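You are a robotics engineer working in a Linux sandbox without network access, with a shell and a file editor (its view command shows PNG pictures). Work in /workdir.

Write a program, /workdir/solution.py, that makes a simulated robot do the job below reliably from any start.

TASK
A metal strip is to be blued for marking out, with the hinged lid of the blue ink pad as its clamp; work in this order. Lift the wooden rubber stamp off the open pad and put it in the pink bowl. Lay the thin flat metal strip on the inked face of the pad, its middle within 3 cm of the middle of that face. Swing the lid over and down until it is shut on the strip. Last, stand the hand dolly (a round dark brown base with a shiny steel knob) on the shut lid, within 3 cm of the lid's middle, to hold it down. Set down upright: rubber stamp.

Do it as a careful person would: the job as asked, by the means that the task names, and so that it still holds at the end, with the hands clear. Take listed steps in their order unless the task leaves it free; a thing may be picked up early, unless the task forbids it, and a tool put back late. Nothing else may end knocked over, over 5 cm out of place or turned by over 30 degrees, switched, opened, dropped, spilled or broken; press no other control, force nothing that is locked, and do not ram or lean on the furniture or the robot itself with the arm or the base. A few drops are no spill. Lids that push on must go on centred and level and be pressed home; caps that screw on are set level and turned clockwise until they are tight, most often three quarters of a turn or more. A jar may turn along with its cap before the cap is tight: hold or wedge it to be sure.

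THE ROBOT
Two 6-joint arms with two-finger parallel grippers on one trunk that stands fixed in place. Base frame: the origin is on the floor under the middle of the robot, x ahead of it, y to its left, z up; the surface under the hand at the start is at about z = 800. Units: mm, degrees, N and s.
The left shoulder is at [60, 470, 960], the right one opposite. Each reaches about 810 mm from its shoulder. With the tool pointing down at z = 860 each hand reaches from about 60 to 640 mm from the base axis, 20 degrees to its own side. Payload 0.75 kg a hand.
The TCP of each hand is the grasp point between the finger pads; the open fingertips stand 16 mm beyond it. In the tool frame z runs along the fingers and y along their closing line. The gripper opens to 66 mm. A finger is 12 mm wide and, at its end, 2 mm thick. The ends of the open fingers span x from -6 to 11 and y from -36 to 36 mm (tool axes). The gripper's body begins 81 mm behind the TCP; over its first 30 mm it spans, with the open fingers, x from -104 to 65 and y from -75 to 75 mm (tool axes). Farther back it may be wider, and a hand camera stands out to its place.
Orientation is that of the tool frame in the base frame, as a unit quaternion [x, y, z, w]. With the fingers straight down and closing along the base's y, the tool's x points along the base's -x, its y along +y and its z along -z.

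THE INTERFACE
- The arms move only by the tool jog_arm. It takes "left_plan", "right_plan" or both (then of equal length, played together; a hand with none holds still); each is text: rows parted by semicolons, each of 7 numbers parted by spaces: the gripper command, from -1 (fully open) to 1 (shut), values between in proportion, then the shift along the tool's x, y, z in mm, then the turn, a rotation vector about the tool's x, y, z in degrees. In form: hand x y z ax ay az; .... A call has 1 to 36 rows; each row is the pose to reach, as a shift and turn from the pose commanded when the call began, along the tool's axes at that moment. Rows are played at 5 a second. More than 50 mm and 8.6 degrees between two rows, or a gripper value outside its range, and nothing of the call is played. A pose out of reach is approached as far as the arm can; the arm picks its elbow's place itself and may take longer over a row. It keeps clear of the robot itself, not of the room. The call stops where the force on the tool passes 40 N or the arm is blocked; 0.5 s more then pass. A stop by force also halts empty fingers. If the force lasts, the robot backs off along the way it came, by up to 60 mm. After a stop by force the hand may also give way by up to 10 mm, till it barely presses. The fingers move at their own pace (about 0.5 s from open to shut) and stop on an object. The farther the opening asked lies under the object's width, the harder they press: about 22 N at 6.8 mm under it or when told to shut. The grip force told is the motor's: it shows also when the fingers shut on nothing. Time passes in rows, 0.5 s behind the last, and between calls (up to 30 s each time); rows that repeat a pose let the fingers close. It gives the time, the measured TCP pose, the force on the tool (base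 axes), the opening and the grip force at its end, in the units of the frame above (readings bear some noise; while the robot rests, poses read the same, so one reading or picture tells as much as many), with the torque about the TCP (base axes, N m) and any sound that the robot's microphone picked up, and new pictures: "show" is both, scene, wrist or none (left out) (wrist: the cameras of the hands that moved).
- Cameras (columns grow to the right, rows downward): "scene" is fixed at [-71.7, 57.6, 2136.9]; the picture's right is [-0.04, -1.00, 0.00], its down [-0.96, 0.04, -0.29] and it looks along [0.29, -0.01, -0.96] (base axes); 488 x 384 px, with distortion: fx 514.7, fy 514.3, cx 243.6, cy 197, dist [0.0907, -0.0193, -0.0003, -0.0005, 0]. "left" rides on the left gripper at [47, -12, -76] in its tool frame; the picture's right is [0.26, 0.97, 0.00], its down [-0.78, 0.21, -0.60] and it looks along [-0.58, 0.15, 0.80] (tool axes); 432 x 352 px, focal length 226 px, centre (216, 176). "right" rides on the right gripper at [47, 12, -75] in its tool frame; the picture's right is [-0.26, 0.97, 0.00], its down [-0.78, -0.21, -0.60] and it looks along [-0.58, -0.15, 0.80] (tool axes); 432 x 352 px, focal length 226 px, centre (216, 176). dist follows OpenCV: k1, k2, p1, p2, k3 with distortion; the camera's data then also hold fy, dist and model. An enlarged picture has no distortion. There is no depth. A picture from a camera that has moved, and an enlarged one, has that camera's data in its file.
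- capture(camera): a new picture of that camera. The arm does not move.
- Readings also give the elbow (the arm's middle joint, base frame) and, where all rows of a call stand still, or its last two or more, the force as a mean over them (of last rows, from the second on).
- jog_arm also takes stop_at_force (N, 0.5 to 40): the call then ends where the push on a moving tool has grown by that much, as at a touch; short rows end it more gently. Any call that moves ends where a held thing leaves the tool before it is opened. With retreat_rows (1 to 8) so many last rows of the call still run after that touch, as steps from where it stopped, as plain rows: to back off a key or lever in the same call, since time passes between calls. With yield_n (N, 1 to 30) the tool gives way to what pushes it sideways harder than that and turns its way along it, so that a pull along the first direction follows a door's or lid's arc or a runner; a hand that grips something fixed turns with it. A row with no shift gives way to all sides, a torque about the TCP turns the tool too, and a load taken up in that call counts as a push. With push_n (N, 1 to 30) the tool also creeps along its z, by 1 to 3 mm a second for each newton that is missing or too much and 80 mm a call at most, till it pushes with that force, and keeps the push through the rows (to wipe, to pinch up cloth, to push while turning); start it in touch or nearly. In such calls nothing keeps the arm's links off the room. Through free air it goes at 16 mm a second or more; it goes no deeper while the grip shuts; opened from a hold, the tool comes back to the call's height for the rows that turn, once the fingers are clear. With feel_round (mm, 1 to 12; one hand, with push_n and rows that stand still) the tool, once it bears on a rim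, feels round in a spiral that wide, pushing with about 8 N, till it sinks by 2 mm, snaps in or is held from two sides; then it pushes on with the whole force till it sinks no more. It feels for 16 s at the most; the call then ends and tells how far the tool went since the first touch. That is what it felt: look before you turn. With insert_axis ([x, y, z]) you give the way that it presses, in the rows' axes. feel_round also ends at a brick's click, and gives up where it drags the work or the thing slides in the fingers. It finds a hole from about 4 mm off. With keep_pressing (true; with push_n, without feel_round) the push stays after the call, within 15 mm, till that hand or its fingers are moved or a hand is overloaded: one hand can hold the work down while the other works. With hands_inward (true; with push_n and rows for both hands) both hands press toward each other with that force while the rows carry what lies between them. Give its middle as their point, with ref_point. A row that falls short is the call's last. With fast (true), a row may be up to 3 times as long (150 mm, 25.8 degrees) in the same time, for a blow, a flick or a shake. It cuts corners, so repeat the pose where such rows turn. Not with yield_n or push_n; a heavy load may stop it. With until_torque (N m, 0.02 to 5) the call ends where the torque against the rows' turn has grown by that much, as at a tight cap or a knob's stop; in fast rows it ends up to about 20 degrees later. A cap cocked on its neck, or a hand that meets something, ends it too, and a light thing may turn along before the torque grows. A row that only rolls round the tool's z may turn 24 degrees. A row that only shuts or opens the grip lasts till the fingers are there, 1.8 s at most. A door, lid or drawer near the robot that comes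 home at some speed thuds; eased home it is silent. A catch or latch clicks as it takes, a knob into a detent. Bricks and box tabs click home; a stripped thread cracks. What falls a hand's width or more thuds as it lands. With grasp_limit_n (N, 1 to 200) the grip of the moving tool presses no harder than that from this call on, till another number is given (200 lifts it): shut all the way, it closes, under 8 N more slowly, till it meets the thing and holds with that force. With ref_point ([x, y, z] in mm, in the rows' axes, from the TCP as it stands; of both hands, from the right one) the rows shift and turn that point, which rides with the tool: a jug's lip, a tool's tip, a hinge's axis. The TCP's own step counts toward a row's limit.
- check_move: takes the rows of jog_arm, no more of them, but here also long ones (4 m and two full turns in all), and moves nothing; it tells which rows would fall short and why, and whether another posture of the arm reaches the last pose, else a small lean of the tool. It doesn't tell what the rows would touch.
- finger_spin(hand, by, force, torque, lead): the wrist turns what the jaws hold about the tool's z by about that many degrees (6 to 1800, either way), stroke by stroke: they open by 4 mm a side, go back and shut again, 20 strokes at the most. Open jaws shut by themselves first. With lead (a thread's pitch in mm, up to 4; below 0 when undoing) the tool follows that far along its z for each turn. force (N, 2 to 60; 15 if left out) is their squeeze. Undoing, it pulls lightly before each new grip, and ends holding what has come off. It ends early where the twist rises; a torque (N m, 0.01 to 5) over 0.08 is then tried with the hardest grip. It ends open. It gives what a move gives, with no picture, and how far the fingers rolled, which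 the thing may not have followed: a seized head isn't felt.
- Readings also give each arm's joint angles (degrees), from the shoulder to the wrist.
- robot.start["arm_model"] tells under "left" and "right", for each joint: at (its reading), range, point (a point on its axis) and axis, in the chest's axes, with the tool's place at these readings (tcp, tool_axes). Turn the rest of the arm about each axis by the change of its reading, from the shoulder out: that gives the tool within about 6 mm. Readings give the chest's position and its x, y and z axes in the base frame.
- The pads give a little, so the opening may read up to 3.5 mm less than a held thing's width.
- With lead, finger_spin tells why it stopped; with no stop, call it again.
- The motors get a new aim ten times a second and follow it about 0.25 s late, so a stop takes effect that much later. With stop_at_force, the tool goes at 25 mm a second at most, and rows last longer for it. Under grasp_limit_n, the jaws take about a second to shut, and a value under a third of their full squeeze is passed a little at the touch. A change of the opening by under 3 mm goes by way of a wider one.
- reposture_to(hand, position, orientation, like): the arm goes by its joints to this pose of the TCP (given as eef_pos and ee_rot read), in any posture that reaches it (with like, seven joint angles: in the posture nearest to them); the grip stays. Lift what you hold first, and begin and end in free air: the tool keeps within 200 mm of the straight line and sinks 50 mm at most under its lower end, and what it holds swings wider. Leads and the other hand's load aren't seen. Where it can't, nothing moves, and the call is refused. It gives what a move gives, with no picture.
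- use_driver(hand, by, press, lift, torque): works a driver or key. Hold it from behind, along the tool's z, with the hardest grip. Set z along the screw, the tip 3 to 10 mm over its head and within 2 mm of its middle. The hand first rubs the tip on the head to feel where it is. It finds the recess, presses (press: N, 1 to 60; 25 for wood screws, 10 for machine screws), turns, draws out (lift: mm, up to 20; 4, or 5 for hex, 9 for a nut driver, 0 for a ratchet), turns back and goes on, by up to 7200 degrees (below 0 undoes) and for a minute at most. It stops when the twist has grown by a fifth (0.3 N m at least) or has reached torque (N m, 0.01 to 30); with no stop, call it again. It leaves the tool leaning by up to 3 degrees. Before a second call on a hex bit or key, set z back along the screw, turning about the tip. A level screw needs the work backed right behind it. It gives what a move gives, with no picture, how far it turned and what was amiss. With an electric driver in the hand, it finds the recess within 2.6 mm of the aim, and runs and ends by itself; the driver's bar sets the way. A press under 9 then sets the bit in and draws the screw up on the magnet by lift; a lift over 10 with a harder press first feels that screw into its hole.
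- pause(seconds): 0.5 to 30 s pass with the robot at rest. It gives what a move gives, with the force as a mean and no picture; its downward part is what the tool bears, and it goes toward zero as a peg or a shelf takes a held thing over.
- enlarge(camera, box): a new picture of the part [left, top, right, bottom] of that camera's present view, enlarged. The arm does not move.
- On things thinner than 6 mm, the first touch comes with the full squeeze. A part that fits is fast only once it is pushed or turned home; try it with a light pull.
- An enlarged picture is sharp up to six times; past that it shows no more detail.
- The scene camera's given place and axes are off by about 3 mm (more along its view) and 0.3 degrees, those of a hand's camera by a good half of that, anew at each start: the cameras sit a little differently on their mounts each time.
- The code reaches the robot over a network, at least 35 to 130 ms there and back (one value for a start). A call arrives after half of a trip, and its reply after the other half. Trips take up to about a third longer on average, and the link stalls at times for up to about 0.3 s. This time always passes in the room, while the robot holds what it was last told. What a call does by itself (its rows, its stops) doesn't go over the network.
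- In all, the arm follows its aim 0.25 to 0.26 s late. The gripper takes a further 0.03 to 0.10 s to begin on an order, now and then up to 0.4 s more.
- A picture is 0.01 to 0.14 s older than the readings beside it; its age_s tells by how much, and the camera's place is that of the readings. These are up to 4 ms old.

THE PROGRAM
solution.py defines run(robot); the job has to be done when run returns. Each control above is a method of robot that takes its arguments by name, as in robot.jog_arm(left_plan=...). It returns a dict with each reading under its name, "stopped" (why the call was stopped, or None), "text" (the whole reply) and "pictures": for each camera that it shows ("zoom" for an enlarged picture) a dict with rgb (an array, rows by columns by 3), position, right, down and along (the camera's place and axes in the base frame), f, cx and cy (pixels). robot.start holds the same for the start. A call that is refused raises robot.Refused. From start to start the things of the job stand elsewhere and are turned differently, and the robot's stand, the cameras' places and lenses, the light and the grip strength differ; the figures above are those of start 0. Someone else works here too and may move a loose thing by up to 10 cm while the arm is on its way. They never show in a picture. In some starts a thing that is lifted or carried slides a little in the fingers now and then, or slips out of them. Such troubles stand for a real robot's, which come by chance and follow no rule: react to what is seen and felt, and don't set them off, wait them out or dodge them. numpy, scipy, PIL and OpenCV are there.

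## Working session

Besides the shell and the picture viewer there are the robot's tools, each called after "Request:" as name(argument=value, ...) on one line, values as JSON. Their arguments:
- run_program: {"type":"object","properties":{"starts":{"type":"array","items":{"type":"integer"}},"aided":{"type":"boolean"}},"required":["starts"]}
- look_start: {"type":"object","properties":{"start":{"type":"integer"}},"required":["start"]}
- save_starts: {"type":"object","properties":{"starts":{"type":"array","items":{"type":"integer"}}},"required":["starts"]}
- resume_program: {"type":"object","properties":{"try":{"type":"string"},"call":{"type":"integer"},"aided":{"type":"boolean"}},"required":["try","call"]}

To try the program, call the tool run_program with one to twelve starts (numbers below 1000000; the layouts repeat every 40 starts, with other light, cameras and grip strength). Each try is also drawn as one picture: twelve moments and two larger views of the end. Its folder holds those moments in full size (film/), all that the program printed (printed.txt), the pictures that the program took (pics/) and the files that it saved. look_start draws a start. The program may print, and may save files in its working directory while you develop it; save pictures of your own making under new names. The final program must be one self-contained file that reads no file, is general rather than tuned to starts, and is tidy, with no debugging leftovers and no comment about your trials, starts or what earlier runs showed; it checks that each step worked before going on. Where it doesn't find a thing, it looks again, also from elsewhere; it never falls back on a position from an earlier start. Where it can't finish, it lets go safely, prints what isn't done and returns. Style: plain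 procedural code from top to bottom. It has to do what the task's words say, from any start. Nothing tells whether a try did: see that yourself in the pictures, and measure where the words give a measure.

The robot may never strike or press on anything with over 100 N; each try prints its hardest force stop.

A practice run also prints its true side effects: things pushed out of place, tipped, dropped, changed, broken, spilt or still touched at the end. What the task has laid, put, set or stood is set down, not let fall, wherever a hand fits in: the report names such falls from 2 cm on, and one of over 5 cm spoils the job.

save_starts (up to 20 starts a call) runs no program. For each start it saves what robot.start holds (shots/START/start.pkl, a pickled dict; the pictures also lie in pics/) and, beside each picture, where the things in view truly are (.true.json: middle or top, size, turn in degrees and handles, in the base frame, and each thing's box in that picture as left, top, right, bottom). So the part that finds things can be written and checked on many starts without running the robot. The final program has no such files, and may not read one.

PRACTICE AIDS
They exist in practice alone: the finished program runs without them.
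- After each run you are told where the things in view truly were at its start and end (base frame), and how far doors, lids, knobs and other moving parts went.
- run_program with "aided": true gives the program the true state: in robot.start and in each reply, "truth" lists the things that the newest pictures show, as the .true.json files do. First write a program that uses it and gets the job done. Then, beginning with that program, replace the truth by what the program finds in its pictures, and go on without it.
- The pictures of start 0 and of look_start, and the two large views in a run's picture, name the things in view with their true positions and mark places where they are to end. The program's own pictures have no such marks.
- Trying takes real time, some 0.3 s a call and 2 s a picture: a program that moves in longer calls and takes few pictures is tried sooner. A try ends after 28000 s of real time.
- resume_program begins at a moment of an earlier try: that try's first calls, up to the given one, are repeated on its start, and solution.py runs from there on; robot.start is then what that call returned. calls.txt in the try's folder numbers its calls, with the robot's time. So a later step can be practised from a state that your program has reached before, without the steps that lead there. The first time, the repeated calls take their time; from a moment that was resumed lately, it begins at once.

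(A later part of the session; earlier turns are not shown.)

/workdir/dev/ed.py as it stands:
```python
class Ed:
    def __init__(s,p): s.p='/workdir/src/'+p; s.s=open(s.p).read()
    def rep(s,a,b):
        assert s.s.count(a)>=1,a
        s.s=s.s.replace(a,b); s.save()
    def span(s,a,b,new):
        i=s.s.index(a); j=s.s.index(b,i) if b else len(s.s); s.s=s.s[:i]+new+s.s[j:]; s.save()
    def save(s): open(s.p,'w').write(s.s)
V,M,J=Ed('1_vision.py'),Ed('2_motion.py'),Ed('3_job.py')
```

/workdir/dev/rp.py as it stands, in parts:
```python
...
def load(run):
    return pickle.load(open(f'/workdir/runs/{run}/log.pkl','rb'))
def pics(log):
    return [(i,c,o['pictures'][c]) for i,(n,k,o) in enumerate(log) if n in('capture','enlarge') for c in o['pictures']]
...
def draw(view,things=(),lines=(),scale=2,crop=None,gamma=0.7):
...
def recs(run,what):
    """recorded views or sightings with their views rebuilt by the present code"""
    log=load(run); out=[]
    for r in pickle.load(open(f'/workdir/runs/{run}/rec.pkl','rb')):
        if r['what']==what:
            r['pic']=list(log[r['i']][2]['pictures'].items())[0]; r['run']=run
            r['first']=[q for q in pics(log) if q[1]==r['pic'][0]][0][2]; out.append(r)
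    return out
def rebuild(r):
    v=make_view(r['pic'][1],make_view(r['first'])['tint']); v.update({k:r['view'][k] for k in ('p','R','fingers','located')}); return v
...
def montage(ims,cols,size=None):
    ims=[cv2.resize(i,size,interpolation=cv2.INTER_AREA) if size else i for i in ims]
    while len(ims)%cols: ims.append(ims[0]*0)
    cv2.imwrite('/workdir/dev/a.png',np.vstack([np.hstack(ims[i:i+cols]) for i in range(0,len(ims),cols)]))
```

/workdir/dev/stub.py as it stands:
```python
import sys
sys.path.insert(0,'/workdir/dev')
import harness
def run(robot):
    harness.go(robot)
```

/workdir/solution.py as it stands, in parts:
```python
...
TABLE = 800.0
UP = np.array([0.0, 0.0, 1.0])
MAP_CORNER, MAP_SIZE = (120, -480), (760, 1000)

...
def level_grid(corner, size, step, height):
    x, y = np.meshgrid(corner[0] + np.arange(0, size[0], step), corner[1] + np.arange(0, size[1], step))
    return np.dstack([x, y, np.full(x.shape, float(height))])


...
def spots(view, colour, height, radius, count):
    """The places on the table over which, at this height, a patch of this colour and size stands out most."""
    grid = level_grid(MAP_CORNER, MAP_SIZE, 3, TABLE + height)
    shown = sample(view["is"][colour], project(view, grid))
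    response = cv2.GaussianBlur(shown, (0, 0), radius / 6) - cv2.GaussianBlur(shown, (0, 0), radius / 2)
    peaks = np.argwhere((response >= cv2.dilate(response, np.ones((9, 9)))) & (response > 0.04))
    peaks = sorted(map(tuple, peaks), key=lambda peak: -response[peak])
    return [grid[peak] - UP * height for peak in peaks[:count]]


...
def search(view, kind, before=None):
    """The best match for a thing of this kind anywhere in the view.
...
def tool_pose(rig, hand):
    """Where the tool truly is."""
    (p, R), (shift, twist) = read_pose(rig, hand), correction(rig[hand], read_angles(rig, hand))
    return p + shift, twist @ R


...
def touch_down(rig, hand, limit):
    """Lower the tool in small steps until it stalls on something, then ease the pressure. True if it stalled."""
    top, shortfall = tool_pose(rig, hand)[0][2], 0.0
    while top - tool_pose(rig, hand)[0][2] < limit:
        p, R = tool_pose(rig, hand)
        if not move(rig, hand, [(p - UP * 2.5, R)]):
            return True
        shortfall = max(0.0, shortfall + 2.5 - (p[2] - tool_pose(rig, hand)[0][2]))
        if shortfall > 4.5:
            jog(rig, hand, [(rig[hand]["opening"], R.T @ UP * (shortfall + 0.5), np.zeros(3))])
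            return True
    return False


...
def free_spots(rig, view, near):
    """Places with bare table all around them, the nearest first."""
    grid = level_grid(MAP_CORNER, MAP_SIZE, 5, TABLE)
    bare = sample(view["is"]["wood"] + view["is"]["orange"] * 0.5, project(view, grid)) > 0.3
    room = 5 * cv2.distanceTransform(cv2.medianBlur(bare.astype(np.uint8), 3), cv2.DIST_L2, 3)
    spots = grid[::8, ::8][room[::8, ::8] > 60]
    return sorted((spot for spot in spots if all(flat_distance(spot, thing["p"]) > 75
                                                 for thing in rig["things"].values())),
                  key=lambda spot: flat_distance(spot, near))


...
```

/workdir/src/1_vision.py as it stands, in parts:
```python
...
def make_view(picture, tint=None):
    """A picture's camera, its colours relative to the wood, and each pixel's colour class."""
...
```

View /workdir/runs/029_start100/film.png

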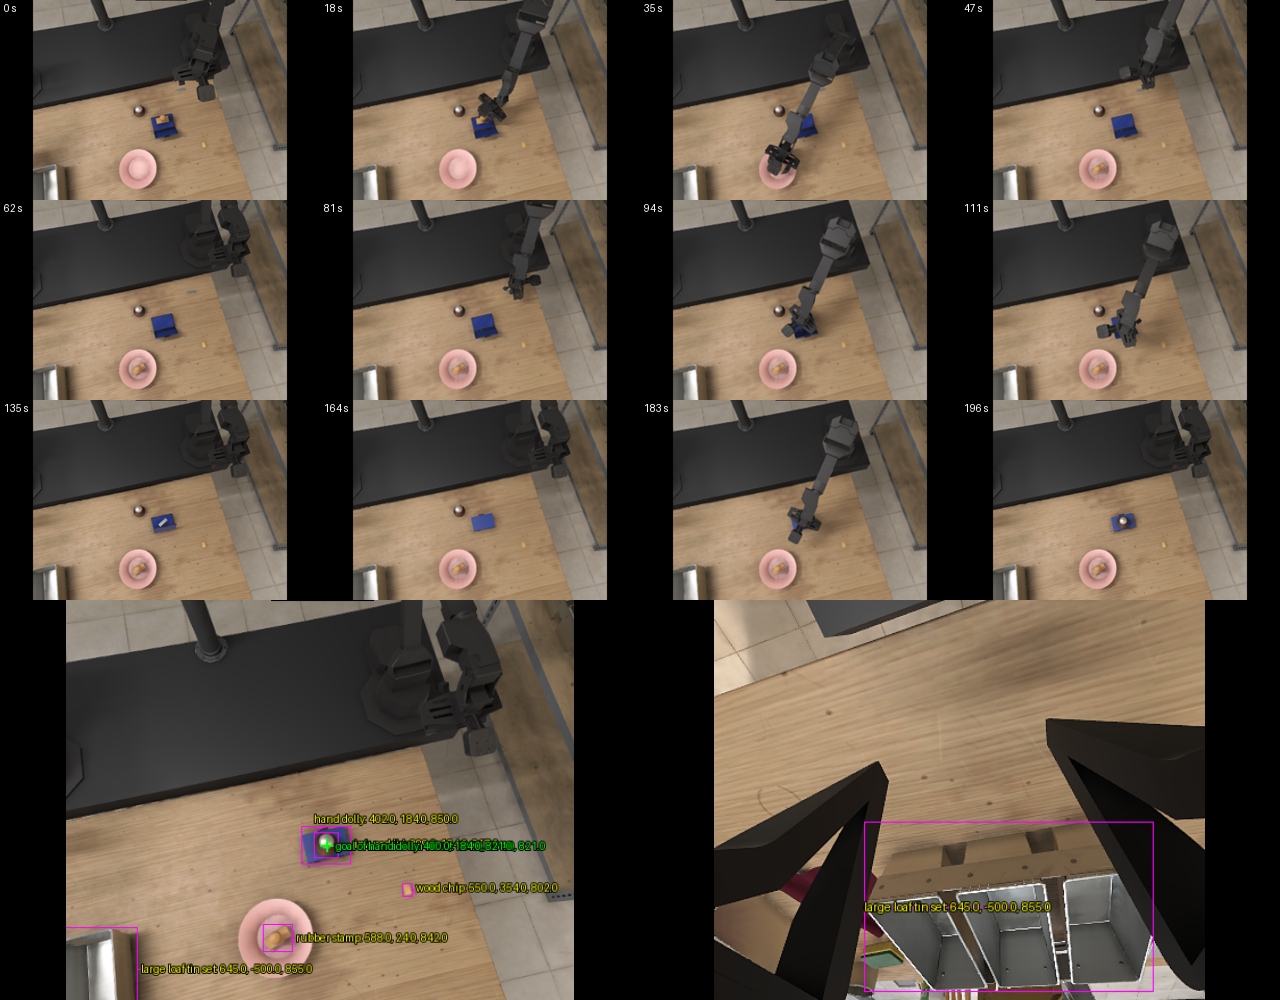

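```bash
cd /workdir && cp dev/stub.py solution.py
```

```text
(no output)
```

Request:
run_program(starts=[100], aided=true)

```text
start 100: the program ran to its end; ended at 200 s after 154 calls; force stops 1, the hardest at 42 N; side effects: offcut tipped; picture: runs/030_start100/film.png
truly, at the start (base frame, mm): rubber stamp middle [390.0, 184.0, 851.0], turned -90.0 degrees; pink bowl top [586.0, 24.0, 804.0], turned -169.0 degrees; aluminium offcut middle [249.0, 318.0, 801.0], turned -90.0 degrees; ink pad middle [400.0, 184.0, 806.0], turned -90.0 degrees; ink pad lid middle [461.0, 184.0, 841.0], turned to 120.6 degrees (shut 0.0, open 170.0); hand dolly middle [315.0, 80.0, 831.0], turned 0.0 degrees; large loaf tin set middle [645.0, -500.0, 855.0], turned -90.0 degrees; wood chip middle [550.0, 354.0, 802.0], turned -90.0 degrees
truly, at the end (base frame, mm): rubber stamp middle [587.0, 23.0, 842.0], turned -71.0 degrees; pink bowl top [586.0, 23.0, 804.0], turned -168.0 degrees; aluminium offcut middle [346.0, 218.0, 808.0], turned 126.0 degrees; ink pad middle [399.0, 185.0, 806.0], turned -90.0 degrees; ink pad lid middle [461.0, 185.0, 840.0], turned to 121.3 degrees (shut 0.0, open 170.0); hand dolly middle [315.0, 80.0, 831.0], turned 0.0 degrees; wood chip middle [550.0, 354.0, 802.0], turned -90.0 degrees; large loaf tin set middle [645.0, -500.0, 855.0], turned -90.0 degrees
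truly, parts that move: ink pad lid turns from 0 (shut) to 170 (open) degrees: 120.6 at the start, 120.6 to 121.3 on the way, 121.3 at the end
```

```bash
cd /workdir && cp dev/final_v1.py solution.py; d=$(ls -d runs/030*); grep -v "  scene" $d/debug.txt | cut -c1-220 | sed -n 14,45p; cat dev/fl.py
```

```text
  sight bowl [-1.1  0.3 -0.9] [ 0. -0.  0.] 0.81
  touch True [ 0.9 -1.5  0.5] tilt 0.7
STEP strip 1 clock 41.3
pick strip left 4.0 z [   0.   -0. -100.] 16.0 42.0 [397.  183.6 813. ]
  locate left 436 [ 1.2 -0.9  0.3] [-3.  -2.2  3.1] [-0.4 -0.4 -0.4]
  locate left 298 [ 0.2 -0.2  0.5] [-2.7 -2.4  3.5] [-0.5 -0.4 -0.4]
  sight strip [-0.1  0.2 -0.1] [ 0.   0.  -0.1] 1.0
  locate left 135 [ 0.2 -0.3  0. ] [-2.5 -2.6  3.6] [-0.5 -0.4 -0.4]
  sight strip [ 0.  0. -0.] [0. 0. 0.] 0.01
STEP strip 2 clock 65.1
pick strip left 8.4 z [  -0.    0. -100.] 16.0 42.0 [397.  183.6 813. ]
  locate left 188 [ 2.4 -0.2 -0.5] [-1.5 -3.5  3.1] [-0.3 -0.3 -0.4]
  locate left 161 [ 0.1 -0.  -0. ] [-1.3 -3.5  3.1] [-0.4 -0.3 -0.4]
  sight strip [ 0.   0.1 -0.3] [-0.  -0.  -0.1] 1.0
  locate left 71 [ 0.  -0.4  0.3] [-1.1 -3.9  3.3] [-0.1 -0.3 -0.5]
  sight strip [-0.1 -0.1 -0.3] [ 0. -0. -0.] 1.0
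  miss [-0.6  0.5 -0.8]
!! stopped 58 stopped in row 1 (left hand): the force on the tool passed its limit at 42 N (the readings are from after the stop); the commanded pose is now the measured one
  width 14.8 32.5
  locate left 66 [-0.2  0.2 -0.2] [-1.4 -3.7  3.1] [-0.2 -0.3 -0.4]
  hold [ 2.2  1.6 20.3] [ 0.5 -0.1  0.2] 0.92 14.8
!! stopped 62 stopped in row 29 (left hand): the held thing left the tool; the commanded pose is now the measured one
  locate left 108 [0.3 0.1 0.3] [-2.6 -3.2  3.5] [-0.4 -0.4 -0.4]
  LOST
STEP strip 3 clock 98.7
pick strip left 77.8 z [  3.9  -5.8 -99.8] 16.0 30.0 [396.9 183.6 813. ]
  locate left 366 [-0.3  0.5  0. ] [-3.  -2.   3.6] [-0.4 -0.5 -0.3]
  locate left 253 [-0.  -0.2 -0. ] [-2.9 -2.3  3.5] [-0.4 -0.5 -0.3]
  sight strip [ 2.3 -0.8  0.6] [-0.  -0.   2.2] 0.89
  locate left 51 [-0.   0.3 -0.1] [-2.8 -2.1  3.4] [-0.4 -0.5 -0.4]
  sight strip [-0.5  1.   1. ] [ 0.  -0.  -0.6] 0.7
  miss [-0.1  0.4  1.2]
"""force log: python3 dev/fl.py run from to hand"""
exec(open('dev/rp.py').read())
log=load(sys.argv[1]); h=sys.argv[4]
for i in range(int(sys.argv[2]),int(sys.argv[3])):
    n,k,o=log[i]
    if n=='jog_arm':
        rows=(k.get('left_plan') or k.get('right_plan')).split(';')
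        print(i,len(rows),'last',' '.join(f'{float(v):.1f}' for v in rows[-1].split()),'| pos',np.array(o[h+'_eef_pos']),'F',np.array(o[h+'_wrist_force']),'w',o[h+'_width'],o[h+'_gripper_force'],'STOP' if o['stopped'] else '')
    else: print(i,n,k)
```

```bash
cd /workdir && d=$(ls -d runs/030*); cat $d/debug.txt | cut -c1-200 | sed -n '48,200p'; python dev/fl.py $d 48 66 left
```

```text
  locate left 66 [-0.2  0.2 -0.2] [-1.4 -3.7  3.1] [-0.2 -0.3 -0.4]
  hold [ 2.2  1.6 20.3] [ 0.5 -0.1  0.2] 0.92 14.8
!! stopped 62 stopped in row 29 (left hand): the held thing left the tool; the commanded pose is now the measured one
  locate left 108 [0.3 0.1 0.3] [-2.6 -3.2  3.5] [-0.4 -0.4 -0.4]
  LOST
  scene pad [396.9 183.6 800. ] -0.2 120.76 1.0
  scene bowl [584.2  23.5 800. ] -0.0 0.0 1.0
  scene stamp [584.7  22.1 804. ] 20.3 0.0 0.99
  scene strip [342.3 215.8 800. ] 33.7 0.0 0.98
  scene dolly [312.9  78.8 800. ] 0.0 0.0 0.93
STEP strip 3 clock 98.7
pick strip left 77.8 z [  3.9  -5.8 -99.8] 16.0 30.0 [396.9 183.6 813. ]
  locate left 366 [-0.3  0.5  0. ] [-3.  -2.   3.6] [-0.4 -0.5 -0.3]
  locate left 253 [-0.  -0.2 -0. ] [-2.9 -2.3  3.5] [-0.4 -0.5 -0.3]
  sight strip [ 2.3 -0.8  0.6] [-0.  -0.   2.2] 0.89
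  locate left 51 [-0.   0.3 -0.1] [-2.8 -2.1  3.4] [-0.4 -0.5 -0.4]
  sight strip [-0.5  1.   1. ] [ 0.  -0.  -0.6] 0.7
  miss [-0.1  0.4  1.2]
  width 1.8 32.8
  scene pad [396.9 183.6 800. ] -0.1 120.74 0.99
  scene bowl [584.2  23.5 800. ] -0.0 0.0 1.0
  scene stamp [584.7  22.1 804. ] -159.5 0.0 0.99
  scene strip [312.7  79.3 800. ] 158.4 0.0 0.44
  scene dolly [312.9  78.8 800. ] 0.0 0.0 0.93
STEP strip 4 clock 124.0
  around strip [305.2  65.  800. ] 0.43
  around strip [312.4  79.1 800. ] 0.44
  around strip [ 154.8 -160.5  800. ] 0.05
  around strip [471.1 139.9 800. ] 0.22
  around strip [406.  123.3 800. ] 0.41
  around strip [ 482.8 -448.7  800. ] 0.42
  locate left 638 [-0.  -0.4 -0.4] [-2.6 -0.6  3.1] [-0.3 -0.6 -0.3]
  around strip [ 821.8 -118.2  800. ] 0.86
  scene pad [396.9 183.6 800. ] -0.2 120.73 0.99
  scene bowl [584.2  23.6 800. ] -0.0 0.0 1.0
  scene stamp [584.6  22.2 804. ] 20.2 0.0 0.99
  scene strip [312.4  80.3 800. ] 162.2 0.0 0.45
  scene dolly [312.9  78.8 800. ] 0.0 0.0 0.93
STEP strip 5 clock 136.8
  around strip [305.  65. 800.] 0.43
  around strip [312.5  79.6 800. ] 0.43
  around strip [ 195.4 -352.6  800. ] 0.35
  around strip [471.  141.9 800. ] 0.23
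  around strip [397.8 123.3 800. ] 0.42
  around strip [ 482.8 -445.3  800. ] 0.46
  locate left 637 [-0.5  0.  -0.3] [-3.1 -0.7  2.9] [-0.3 -0.6 -0.3]
  around strip [ 821.9 -126.6  800. ] 0.71
  scene pad [396.9 183.7 800. ] -0.1 120.75 0.99
  scene bowl [584.2  23.5 800. ] 0.0 0.0 1.0
  scene stamp [584.6  22.4 804. ] -160.0 0.0 0.99
  scene strip [312.8  78.8 800. ] 155.4 0.0 0.44
  scene dolly [312.9  78.8 800. ] 0.0 0.0 0.93
STEP strip 6 clock 150.1
  around strip [305.1  65.2 800. ] 0.43
  around strip [312.4  79.6 800. ] 0.43
  around strip [ 154.8 -168.4  800. ] 0.05
  around strip [471.1 154.7 800. ] 0.34
  around strip [406.2 123.3 800. ] 0.41
  around strip [ 482.7 -449.1  800. ] 0.43
  locate left 649 [-0.3  0.1 -0.1] [-3.4 -0.6  2.8] [-0.4 -0.5 -0.4]
  around strip [ 820.8 -219.4  800. ] 0.64
  locate left 613 [1.5 0.3 0.3] [-2.7 -3.4  2.9] [-0.6 -0.2 -0.4]
  around strip [ 829.3 -169.4  800. ] 0.99
  scene pad [397.  183.5 800. ] -0.1 120.7 0.99
  scene bowl [584.2  23.5 800. ] 0.0 0.0 1.0
  scene stamp [584.7  22.  804. ] -159.7 0.0 0.99
  scene strip [312.5  78.9 800. ] 156.3 0.0 0.45
  scene dolly [312.9  78.8 800. ] 0.0 0.0 0.93
STEP strip 7 clock 166.7
  around strip [305.   65.2 800. ] 0.43
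  around strip [312.6  79.3 800. ] 0.43
  around strip [ 154.9 -163.7  800. ] 0.05
  around strip [471.  140.5 800. ] 0.22
  around strip [406.  123.3 800. ] 0.42
  around strip [ 482.7 -452.   800. ] 0.39
  locate left 624 [-0.3 -0.3 -0.3] [-2.6 -0.6  3. ] [-0.4 -0.5 -0.4]
  around strip [ 820.  -218.2  800. ] 0.63
  locate left 610 [0.5 0.2 0.2] [-2.5 -3.3  2.8] [-0.5 -0.2 -0.5]
  around strip [ 830.6 -125.6  800. ] 0.99
  scene pad [396.9 183.6 800. ] -0.1 120.8 0.99
  scene bowl [584.2  23.5 800. ] -0.0 0.0 1.0
  scene stamp [584.6  22.1 804. ] -159.7 0.0 0.99
  scene strip [312.7  78.8 800. ] 156.3 0.0 0.44
  scene dolly [312.9  78.8 800. ] 0.0 0.0 0.93
STEP strip 8 clock 182.8
  around strip [304.9  65.2 800. ] 0.41
  around strip [312.4  79.5 800. ] 0.43
  around strip [ 154.8 -163.4  800. ] 0.05
  around strip [471.  140.4 800. ] 0.22
  around strip [406.1 123.3 800. ] 0.41
  around strip [ 482.7 -449.4  800. ] 0.44
  locate left 636 [-0.6 -0.1 -0.1] [-2.9 -0.5  3.1] [-0.3 -0.5 -0.4]
  around strip [ 822.  -154.3  800. ] 0.66
  locate left 612 [0.6 0.1 0.3] [-2.4 -3.3  3. ] [-0.5 -0.2 -0.4]
  around strip [ 828.7 -216.9  800. ] 0.96
  scene pad [396.9 183.6 800. ] -0.1 120.77 0.99
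  scene bowl [584.2  23.5 800. ] -0.0 0.0 1.0
  scene stamp [584.7  22.1 804. ] 20.3 0.0 0.99
  scene strip [312.7  79.4 800. ] 158.7 0.0 0.44
  scene dolly [312.9  78.8 800. ] 0.0 0.0 0.93
Not done: the strip does not lie on the pad
Not done: the lid is not shut
Not done: the dolly does not stand on the lidTraceback (most recent call last):
  File "/workdir/dev/fl.py", line 3, in <module>
    log=load(sys.argv[1]); h=sys.argv[4]
  File "<string>", line 6, in load
FileNotFoundError: [Errno 2] No such file or directory: '/workdir/runs/runs/030_start100/log.pkl'
```

View /workdir/runs/030_start100/film.png

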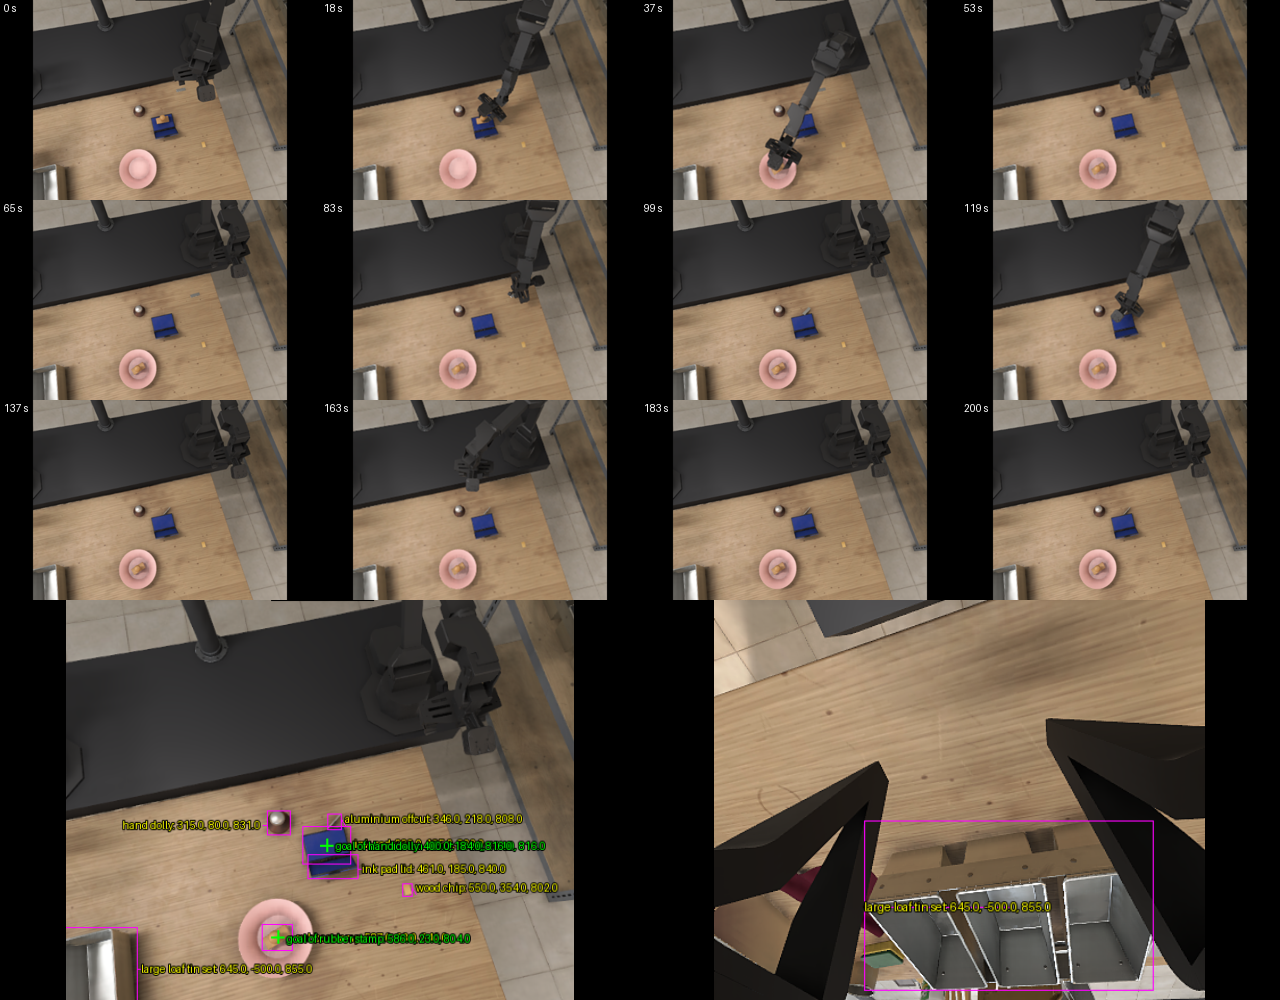

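```bash
cd /workdir && cat dev/rp.py; python dev/fl.py 030_start100 52 64 left | cut -c1-170; python - <<'EOF'
exec(open('dev/rp.py').read())
log=load('030_start100')
for i in range(60,96):
    n,k,o=log[i]
    T=o.get('truth')
    s=''
    if T:
        T=T['things'] if isinstance(T,dict) and 'things' in T else T
        if isinstance(T,dict): T=[t for v in T.values() for t in (v['things'] if isinstance(v,dict) else v)]
        s=[{a:t[a] for a in t if a in('centre','yaw','tilt','size')} for t in T if 'offcut' in t['name']][:1]
    if n!='jog_arm': print(i,n,k,s)
EOF
```

```text
"""offline helpers: load a run, rebuild views"""
import pickle,glob,sys,types,json
for f in sorted(glob.glob('/workdir/src/*.py')): exec(open(f).read())
np.set_printoptions(suppress=True,linewidth=200,precision=1)
def load(run):
    return pickle.load(open(f'/workdir/runs/{run}/log.pkl','rb'))
def pics(log):
    return [(i,c,o['pictures'][c]) for i,(n,k,o) in enumerate(log) if n in('capture','enlarge') for c in o['pictures']]
def build_map(log,upto=10**9):
    m=np.zeros(MAP_GRID.shape[:2],np.float32); tint=None
    for i,c,p in pics(log):
        if i>upto: break
        if c=='scene' and tint is None: tint=make_view(p)['tint']
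        if c=='zoom':
            g,v=grain_seen(make_view(p,tint)); m[v]=g[v]
    return m
def draw(view,things=(),lines=(),scale=2,crop=None,gamma=0.7):
    im=cv2.resize((255*(view['rgb'][:,:,::-1]/255.)**gamma).astype(np.uint8),None,fx=scale,fy=scale,interpolation=cv2.INTER_CUBIC)
    P=lambda pts:((project(view,np.array(pts,float))+0.5)*scale-0.5).round().astype(np.int32)
    for t in things:
        for _,pts in parts_of(t): cv2.polylines(im,[cv2.convexHull(P(pts))],True,(0,255,0),1)
    for pts,col in lines:
        q=P(pts)
        if len(q)==8:
            for a in range(8):
                for b in (1,2,4):
                    if not a&b: cv2.line(im,tuple(map(int,q[a])),tuple(map(int,q[a|b])),col,1)
        else:
            for a in q: cv2.circle(im,tuple(map(int,a)),2,col,-1)
    if crop is not None:
        c=P([crop[0]])[0]; w,h=crop[1:]; im=cv2.getRectSubPix(im,(w,h),(float(c[0]),float(c[1])))
    return im
def recs(run,what):
    """recorded views or sightings with their views rebuilt by the present code"""
    log=load(run); out=[]
    for r in pickle.load(open(f'/workdir/runs/{run}/rec.pkl','rb')):
        if r['what']==what:
            r['pic']=list(log[r['i']][2]['pictures'].items())[0]; r['run']=run
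            r['first']=[q for q in pics(log) if q[1]==r['pic'][0]][0][2]; out.append(r)
    return out
def rebuild(r):
    v=make_view(r['pic'][1],make_view(r['first'])['tint']); v.update({k:r['view'][k] for k in ('p','R','fingers','located')}); return v
COL={'wood':(120,170,210),'blue':(255,60,0),'brown':(20,40,140),'orange':(0,140,255),'pink':(220,150,255),'steel':(255,255,255),'black':(0,0,0)}
def classes(v): return sum(v['is'][k][...,None]*np.array(c,float) for k,c in COL.items()).astype(np.uint8)
def montage(ims,cols,size=None):
    ims=[cv2.resize(i,size,interpolation=cv2.INTER_AREA) if size else i for i in ims]
    while len(ims)%cols: ims.append(ims[0]*0)
    cv2.imwrite('/workdir/dev/a.png',np.vstack([np.hstack(ims[i:i+cols]) for i in range(0,len(ims),cols)]))
52 8 last -0.3 -2.5 -0.5 73.6 -0.0 -0.0 0.4 | pos [292.3 386.9 822.9] F [ 1.9 -0.3  7.7] w 41.8 0.0 
53 capture {'camera': 'left'}
54 1 last -0.3 -0.0 -0.0 2.5 0.0 -0.0 -0.0 | pos [292.5 386.9 820.1] F [ 2.1 -0.4  7.7] w 41.8 0.1 
55 1 last -0.3 -0.0 -0.0 2.5 0.0 -0.0 -0.0 | pos [292.  387.1 818. ] F [ 1.9 -0.3  7.8] w 41.8 0.0 
56 1 last -0.3 -0.0 -0.0 2.5 0.0 -0.0 -0.0 | pos [292.5 387.  816.1] F [ 0.3  1.  16.9] w 42.0 0.0 
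57 1 last -0.3 -0.0 -0.0 2.5 0.0 -0.0 -0.0 | pos [292.9 387.2 816. ] F [ 0.3  0.3 31.8] w 42.5 2.6 
58 1 last -0.3 -0.0 0.0 2.5 0.0 -0.0 -0.0 | pos [294.  387.2 816.2] F [-3.   1.  -1.3] w 44.2 0.0 STOP
59 5 last 1.0 0.0 0.0 0.0 0.0 0.0 0.0 | pos [293.7 387.4 816.1] F [ 0.1 -0.8  1.4] w 14.8 32.5 
60 4 last 1.0 3.3 -7.3 -29.3 1.6 0.7 0.0 | pos [296.3 386.5 838.5] F [  0.1  -0.4 -11.6] w 14.8 33.1 
61 capture {'camera': 'left'}
62 30 last 1.0 193.3 -63.9 2.8 -2.8 1.2 139.9 | pos [357.9 212.5 842.8] F [ 9.6 -8.1 -2.4] w 0.0 25.7 STOP
63 capture {'camera': 'left'}
61 capture {'camera': 'left'} [{'centre': [297.0, 383.0, 824.0], 'size': [50.0, 16.0, 3.0], 'yaw': -86.0, 'tilt': 0}]
63 capture {'camera': 'left'} [{'centre': [346.0, 217.0, 808.0], 'size': [50.0, 16.0, 3.0], 'yaw': 125.0, 'tilt': 23}]
67 capture {'camera': 'scene'} [{'centre': [346.0, 217.0, 808.0], 'size': [50.0, 16.0, 3.0], 'yaw': 125.0, 'tilt': 23}]
68 enlarge {'camera': 'scene', 'box': [158, 163, 340, 306]} [{'centre': [346.0, 217.0, 808.0], 'size': [50.0, 16.0, 3.0], 'yaw': 125.0, 'tilt': 23}]
69 enlarge {'camera': 'scene', 'box': [111, 239, 295, 384]} [{'centre': [346.0, 217.0, 808.0], 'size': [50.0, 16.0, 3.0], 'yaw': 125.0, 'tilt': 23}]
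71 capture {'camera': 'left'} [{'centre': [346.0, 217.0, 808.0], 'size': [50.0, 16.0, 3.0], 'yaw': 125.0, 'tilt': 23}]
73 capture {'camera': 'left'} [{'centre': [346.0, 217.0, 808.0], 'size': [50.0, 16.0, 3.0], 'yaw': 125.0, 'tilt': 23}]
75 capture {'camera': 'left'} [{'centre': [346.0, 217.0, 808.0], 'size': [50.0, 16.0, 3.0], 'yaw': 125.0, 'tilt': 23}]
86 capture {'camera': 'scene'} [{'centre': [346.0, 218.0, 808.0], 'size': [50.0, 16.0, 3.0], 'yaw': 126.0, 'tilt': 90}]
87 enlarge {'camera': 'scene', 'box': [158, 163, 340, 306]} [{'centre': [346.0, 218.0, 808.0], 'size': [50.0, 16.0, 3.0], 'yaw': 126.0, 'tilt': 90}]
88 enlarge {'camera': 'scene', 'box': [111, 239, 295, 384]} [{'centre': [346.0, 218.0, 808.0], 'size': [50.0, 16.0, 3.0], 'yaw': 126.0, 'tilt': 90}]
89 enlarge {'camera': 'scene', 'box': [85, 145, 262, 284]} [{'centre': [346.0, 218.0, 808.0], 'size': [50.0, 16.0, 3.0], 'yaw': 126.0, 'tilt': 90}]
90 enlarge {'camera': 'scene', 'box': [187, 123, 363, 262]} [{'centre': [346.0, 218.0, 808.0], 'size': [50.0, 16.0, 3.0], 'yaw': 126.0, 'tilt': 90}]
91 enlarge {'camera': 'scene', 'box': [0, 173, 166, 304]} [{'centre': [346.0, 218.0, 808.0], 'size': [50.0, 16.0, 3.0], 'yaw': 126.0, 'tilt': 90}]
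92 enlarge {'camera': 'scene', 'box': [103, 239, 286, 384]} [{'centre': [346.0, 218.0, 808.0], 'size': [50.0, 16.0, 3.0], 'yaw': 126.0, 'tilt': 90}]
93 enlarge {'camera': 'scene', 'box': [213, 233, 396, 376]} [{'centre': [346.0, 218.0, 808.0], 'size': [50.0, 16.0, 3.0], 'yaw': 126.0, 'tilt': 90}]
94 enlarge {'camera': 'scene', 'box': [0, 248, 172, 384]} [{'centre': [346.0, 218.0, 808.0], 'size': [50.0, 16.0, 3.0], 'yaw': 126.0, 'tilt': 90}]
```

```bash
cd /workdir && python dev/fl.py 030_start100 72 86 left | cut -c1-150; python - <<'EOF'
exec(open('dev/rp.py').read())
run='030_start100'; log=load(run)
P={i:(c,p) for i,c,p in pics(log)}
R={r['i']:r for r in recs(run,'view')}
ims=[]
for i in (63,71,73,75):
    ims.append(draw(rebuild(R[i]),scale=3,crop=([346,217,808],420,340)))
tint=make_view(P[3][1])['tint']
for i in (68,87):
    ims.append(draw(make_view(P[i][1],tint),scale=3,crop=([346,217,808],420,340)))
montage(ims,3)
EOF
```

```text
72 5 last -1.0 9.6 -7.7 54.7 0.8 0.9 0.8 | pos [336.6 227.9 894.6] F [ 0.8 -1.3  6.3] w 66.0 0.2 
73 capture {'camera': 'left'}
74 8 last 0.1 -2.7 3.3 71.2 -0.2 -0.3 -3.1 | pos [342.5 224.  823.3] F [ 2.1 -1.6  6.9] w 30.0 0.1 
75 capture {'camera': 'left'}
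76 1 last 0.1 0.1 0.0 2.5 -0.0 -0.0 -0.0 | pos [342.8 224.  820.9] F [ 1.5 -1.3  6.8] w 30.0 0.0 
77 1 last 0.1 0.1 0.0 2.5 -0.0 -0.0 -0.0 | pos [342.2 224.4 818.1] F [ 1.3 -1.4  6.5] w 30.0 0.0 
78 1 last 0.1 0.1 0.0 2.5 -0.0 -0.0 -0.0 | pos [342.5 224.5 816.2] F [ 0.4  0.1 11.4] w 29.9 0.1 
79 1 last 0.1 0.1 0.0 2.5 -0.0 0.0 -0.0 | pos [342.7 224.6 816.1] F [-1.   0.7 17.3] w 29.8 0.0 
80 1 last 0.1 0.1 0.0 2.5 -0.0 0.0 -0.0 | pos [342.9 224.5 816.1] F [-3.4  4.2 22.1] w 29.8 0.0 
81 1 last 0.1 -0.4 0.0 -6.0 0.0 0.0 0.0 | pos [342.8 224.6 816.1] F [-0.7  1.1 11.6] w 29.8 0.0 
82 5 last 1.0 0.0 0.0 0.0 0.0 0.0 0.0 | pos [343.3 224.7 816.2] F [-1.7  3.2  8.3] w 1.8 32.8 
83 5 last 0.7 0.0 0.0 0.0 0.0 0.0 0.0 | pos [343.2 224.6 816.2] F [ 2.7 -2.   1.4] w 7.4 0.0 
84 5 last 0.7 -8.9 2.5 -76.0 -0.8 -2.1 0.4 | pos [342.3 225.6 875.3] F [  0.   -1.8 -10.4] w 7.4 0.1 
85 14 last -1.0 243.4 74.1 -175.7 -2.3 4.2 -54.3 | pos [ 251.7  472.7 1035.9] F [ 2.4  0.3 -7.6] w 66.0 0.1 
```

View /workdir/dev/a.png

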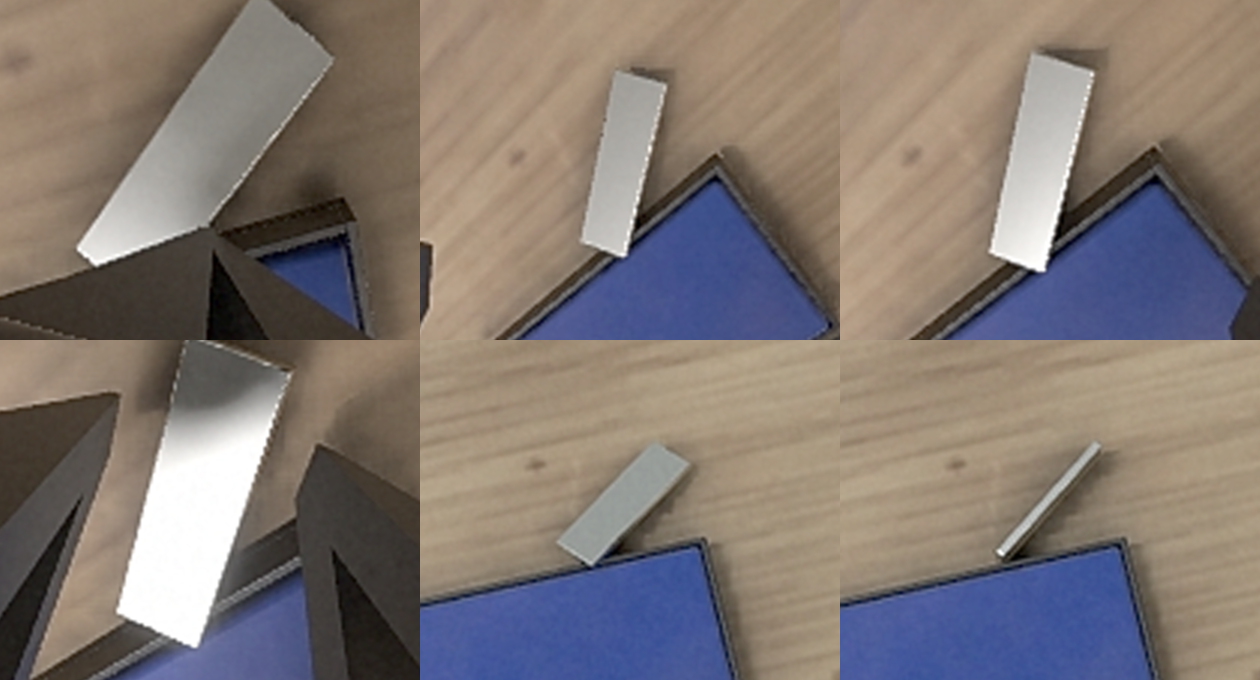

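```bash
cd /workdir && cat > dev/x_drop.py <<'EOF'
# practice only: let the thing go at a chosen share of its first carry
import os,re
_n=int(re.search(r'start(\d+)',os.getcwd()).group(1))
_rng=np.random.default_rng(_n)
_drop={k:_rng.uniform(*r) for k,r in DROPS.items()}
_armed=[None]
_carry,_jog=carry_to,jog
def carry_to(rig,hand,goal,pad):
    k=rig[hand]['held']['kind']
    _armed[0]=_drop.pop(k,None)
    r=_carry(rig,hand,goal,pad); _armed[0]=None
    return r
def jog(rig,hand,rows,**o):
    if _armed[0] is None: return _jog(rig,hand,rows,**o)
    f,_armed[0]=_armed[0],None
    k=max(1,int(round(f*len(rows)))); w=min(66,rig['now'][hand+'_width']+30)
    rows=(rows+[rows[-1]]*2)[:min(36,k+2)]
    rows=[(w if i>=k else a,b,c) for i,(a,b,c) in enumerate(rows)]
    kind=rig[hand]['held']['kind']
    _jog(rig,hand,rows); _jog(rig,hand,[(w,np.zeros(3),np.zeros(3))]*3)
    p,R=tool_pose(rig,hand)
    _jog(rig,hand,[(w,np.array([0,0,-40.]),np.zeros(3)),(w,np.array([0,0,-60.]),np.zeros(3))]+[(0.0,np.array([0,0,-60.]),np.zeros(3))]*4)
    print('DROP',kind,round(f,2),np.round(p),TRUTH(kind))
    return False
EOF
cat > dev/use.sh <<'EOF'
#!/bin/bash
# use.sh 'python prefix' [extra file]: make solution.py a dev stub
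python3 - "$1" "$2" <<'PY'
import sys
extra=sys.argv[1]+'\n'+(open('/workdir/dev/'+sys.argv[2]).read() if sys.argv[2] else '')
open('/workdir/solution.py','w').write("import sys\nsys.path.insert(0,'/workdir/dev')\nimport harness\ndef run(robot):\n    harness.go(robot,%r)\n"%extra)
PY
EOF
chmod +x dev/use.sh
python - <<'EOF'
# touch-down force statistics
exec(open('dev/rp.py').read())
import os
free=[];rows=[]
for d in sorted(glob.glob('runs/02[678]*')):
    log=load(os.path.basename(d)); seq=[]
    for i,(n,k,o) in enumerate(log):
        one=False
        if n=='jog_arm':
            h='left' if 'left_plan' in k else 'right'; r=k[h+'_plan'].split(';')
            v=np.array(r[0].split(),float)
            dz=(Rotation.from_quat(o[h+'_ee_rot']).as_matrix()@v[1:4])[2]
            one=len(r)==1 and -5.5<dz<-1 
        if one:
            prev=[q for q in log[:i] if h+'_eef_pos' in q[2]][-1][2]
            if not seq: seq.append((0,prev[h+'_wrist_force'][2]))
            seq.append((prev[h+'_eef_pos'][2]-o[h+'_eef_pos'][2],o[h+'_wrist_force'][2]))
        elif seq:
            if len(seq)>3: rows.append((os.path.basename(d),i,seq))
            seq=[]
print(len(rows))
for d,i,s in rows[:36]: print(d[4:],i,' '.join(f'{a:.1f}/{b:.0f}' for a,b in s))
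pk=np.array([max(b for a,b in s) for d,i,s in rows]); print(np.percentile(pk,[10,50,90,99]))
pickle.dump(rows,open('/tmp/td.pkl','wb'))
EOF
```

```text
105
start118 27 0.0/5 2.7/5 2.3/5 3.0/4 0.9/6 0.2/6 0.0/7
start118 62 0.0/2 1.5/3 1.2/4 0.8/6 0.0/9
start118 74 0.0/6 2.7/5 2.6/5 1.9/6 0.2/6 0.9/8
start118 153 0.0/4 4.4/4 1.7/4 1.0/4 1.1/4 0.2/6
start122 25 0.0/6 2.7/5 6.1/5 0.2/7 -0.1/7
start122 46 0.0/3 1.7/2 2.0/7 0.0/9 0.0/11
start122 58 0.0/5 3.4/6 3.8/5 1.0/4 0.4/6 0.3/7
start122 95 0.0/6 3.2/6 0.0/6 0.1/7
start122 120 0.0/4 4.0/2 2.0/4 0.5/5 0.1/6
start145 29 0.0/5 3.7/5 2.1/6 0.1/8 -0.1/10
start145 50 0.0/7 2.1/7 2.6/6 2.1/7 1.3/16 0.1/23 0.0/34
start145 62 0.0/6 3.7/6 1.9/6 0.5/8 0.3/12
start145 125 0.0/5 2.9/4 2.8/5 0.2/7 0.3/9 0.3/13
start146 27 0.0/6 5.1/5 1.4/4 1.9/6 0.5/5 0.1/7
start146 53 0.0/4 0.2/6 3.2/6 1.1/6 0.3/10
start146 75 0.0/3 2.1/4 3.0/5 0.9/8 0.1/11 0.3/15
start146 88 0.0/4 4.6/5 1.4/4 1.6/6 1.0/5 3.3/6 0.3/7
start146 124 0.0/6 0.8/6 0.1/7 0.2/8
start146 150 0.0/3 2.9/5 2.6/5 3.3/5 0.1/6 0.3/7
start86 34 0.0/4 2.6/5 0.5/7 0.2/9
start86 69 0.0/5 3.1/5 2.1/5 2.1/6 1.2/6 0.8/10 0.1/6
start86 87 0.0/4 2.8/5 0.5/8 -0.1/9
start86 98 0.0/5 1.9/6 1.9/6 -0.1/7 0.1/8
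start86 136 0.0/5 0.5/7 0.1/8 0.0/10
start86 164 0.0/4 1.6/4 3.7/4 0.6/4 0.5/3 0.6/6
start88 26 0.0/6 3.7/5 4.4/7 0.9/5 0.6/8 -0.1/11
start88 43 0.0/6 2.9/6 2.3/5 0.7/13 0.0/15
start88 54 0.0/5 3.2/6 2.5/8 0.2/14 0.0/15
start88 117 0.0/4 2.8/4 2.6/4 1.4/9 0.5/12 0.1/15
start91 26 0.0/5 3.8/5 0.3/6 3.0/6 1.3/7 0.1/7
start91 47 0.0/4 4.0/6 1.8/5 1.0/8 0.0/11
start91 58 0.0/5 2.3/5 1.5/7 0.4/11 0.2/9
start91 95 0.0/6 1.0/6 0.2/8 0.1/9
start91 124 0.0/4 3.0/5 1.3/4 1.1/5 0.3/6
start98 29 0.0/5 3.3/5 2.5/5 0.8/6 0.5/7 0.2/9
start98 50 0.0/2 2.4/2 0.3/4 2.3/4 1.6/6 0.1/8
[ 7.  10.6 16.5 29.4]
```

```bash
cd /workdir && cat > /tmp/e.py <<'EOF'
exec(open('/workdir/dev/ed.py').read())
M.rep('''    top, shortfall = tool_pose(rig, hand)[0][2], 0.0
    while''','''    top, shortfall = tool_pose(rig, hand)[0][2], 0.0
    firm = max(rig["now"][hand + "_wrist_force"][2], 5) + 13
    while''')
M.rep('''        if shortfall > 4.5:
''','''        if shortfall > (1.5 if rig["now"][hand + "_wrist_force"][2] > firm else 4.5):
''')
V.rep("MAP_CORNER, MAP_SIZE = (120, -480), (760, 1000)","MAP_CORNER, MAP_SIZE, WORK_SIZE = (120, -480), (760, 1000), (660, 1000)")
V.rep("grid = level_grid(MAP_CORNER, MAP_SIZE, 3, TABLE + height)","grid = level_grid(MAP_CORNER, WORK_SIZE, 3, TABLE + height)")
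J.rep("grid = level_grid(MAP_CORNER, MAP_SIZE, 5, TABLE)","grid = level_grid(MAP_CORNER, WORK_SIZE, 5, TABLE)")
EOF
python /tmp/e.py; dev/use.sh "DROPS={'stamp':(0.0,1.0)}; STEPS={'stamp':STEPS['stamp']}; MOST_TRIES=6" x_drop.py; cat solution.py | cut -c1-150
```

```text
import sys
sys.path.insert(0,'/workdir/dev')
import harness
def run(robot):
    harness.go(robot,"DROPS={'stamp':(0.0,1.0)}; STEPS={'stamp':STEPS['stamp']}; MOST_TRIES=6\n# practice only: let the thing go at a chosen share of 
```

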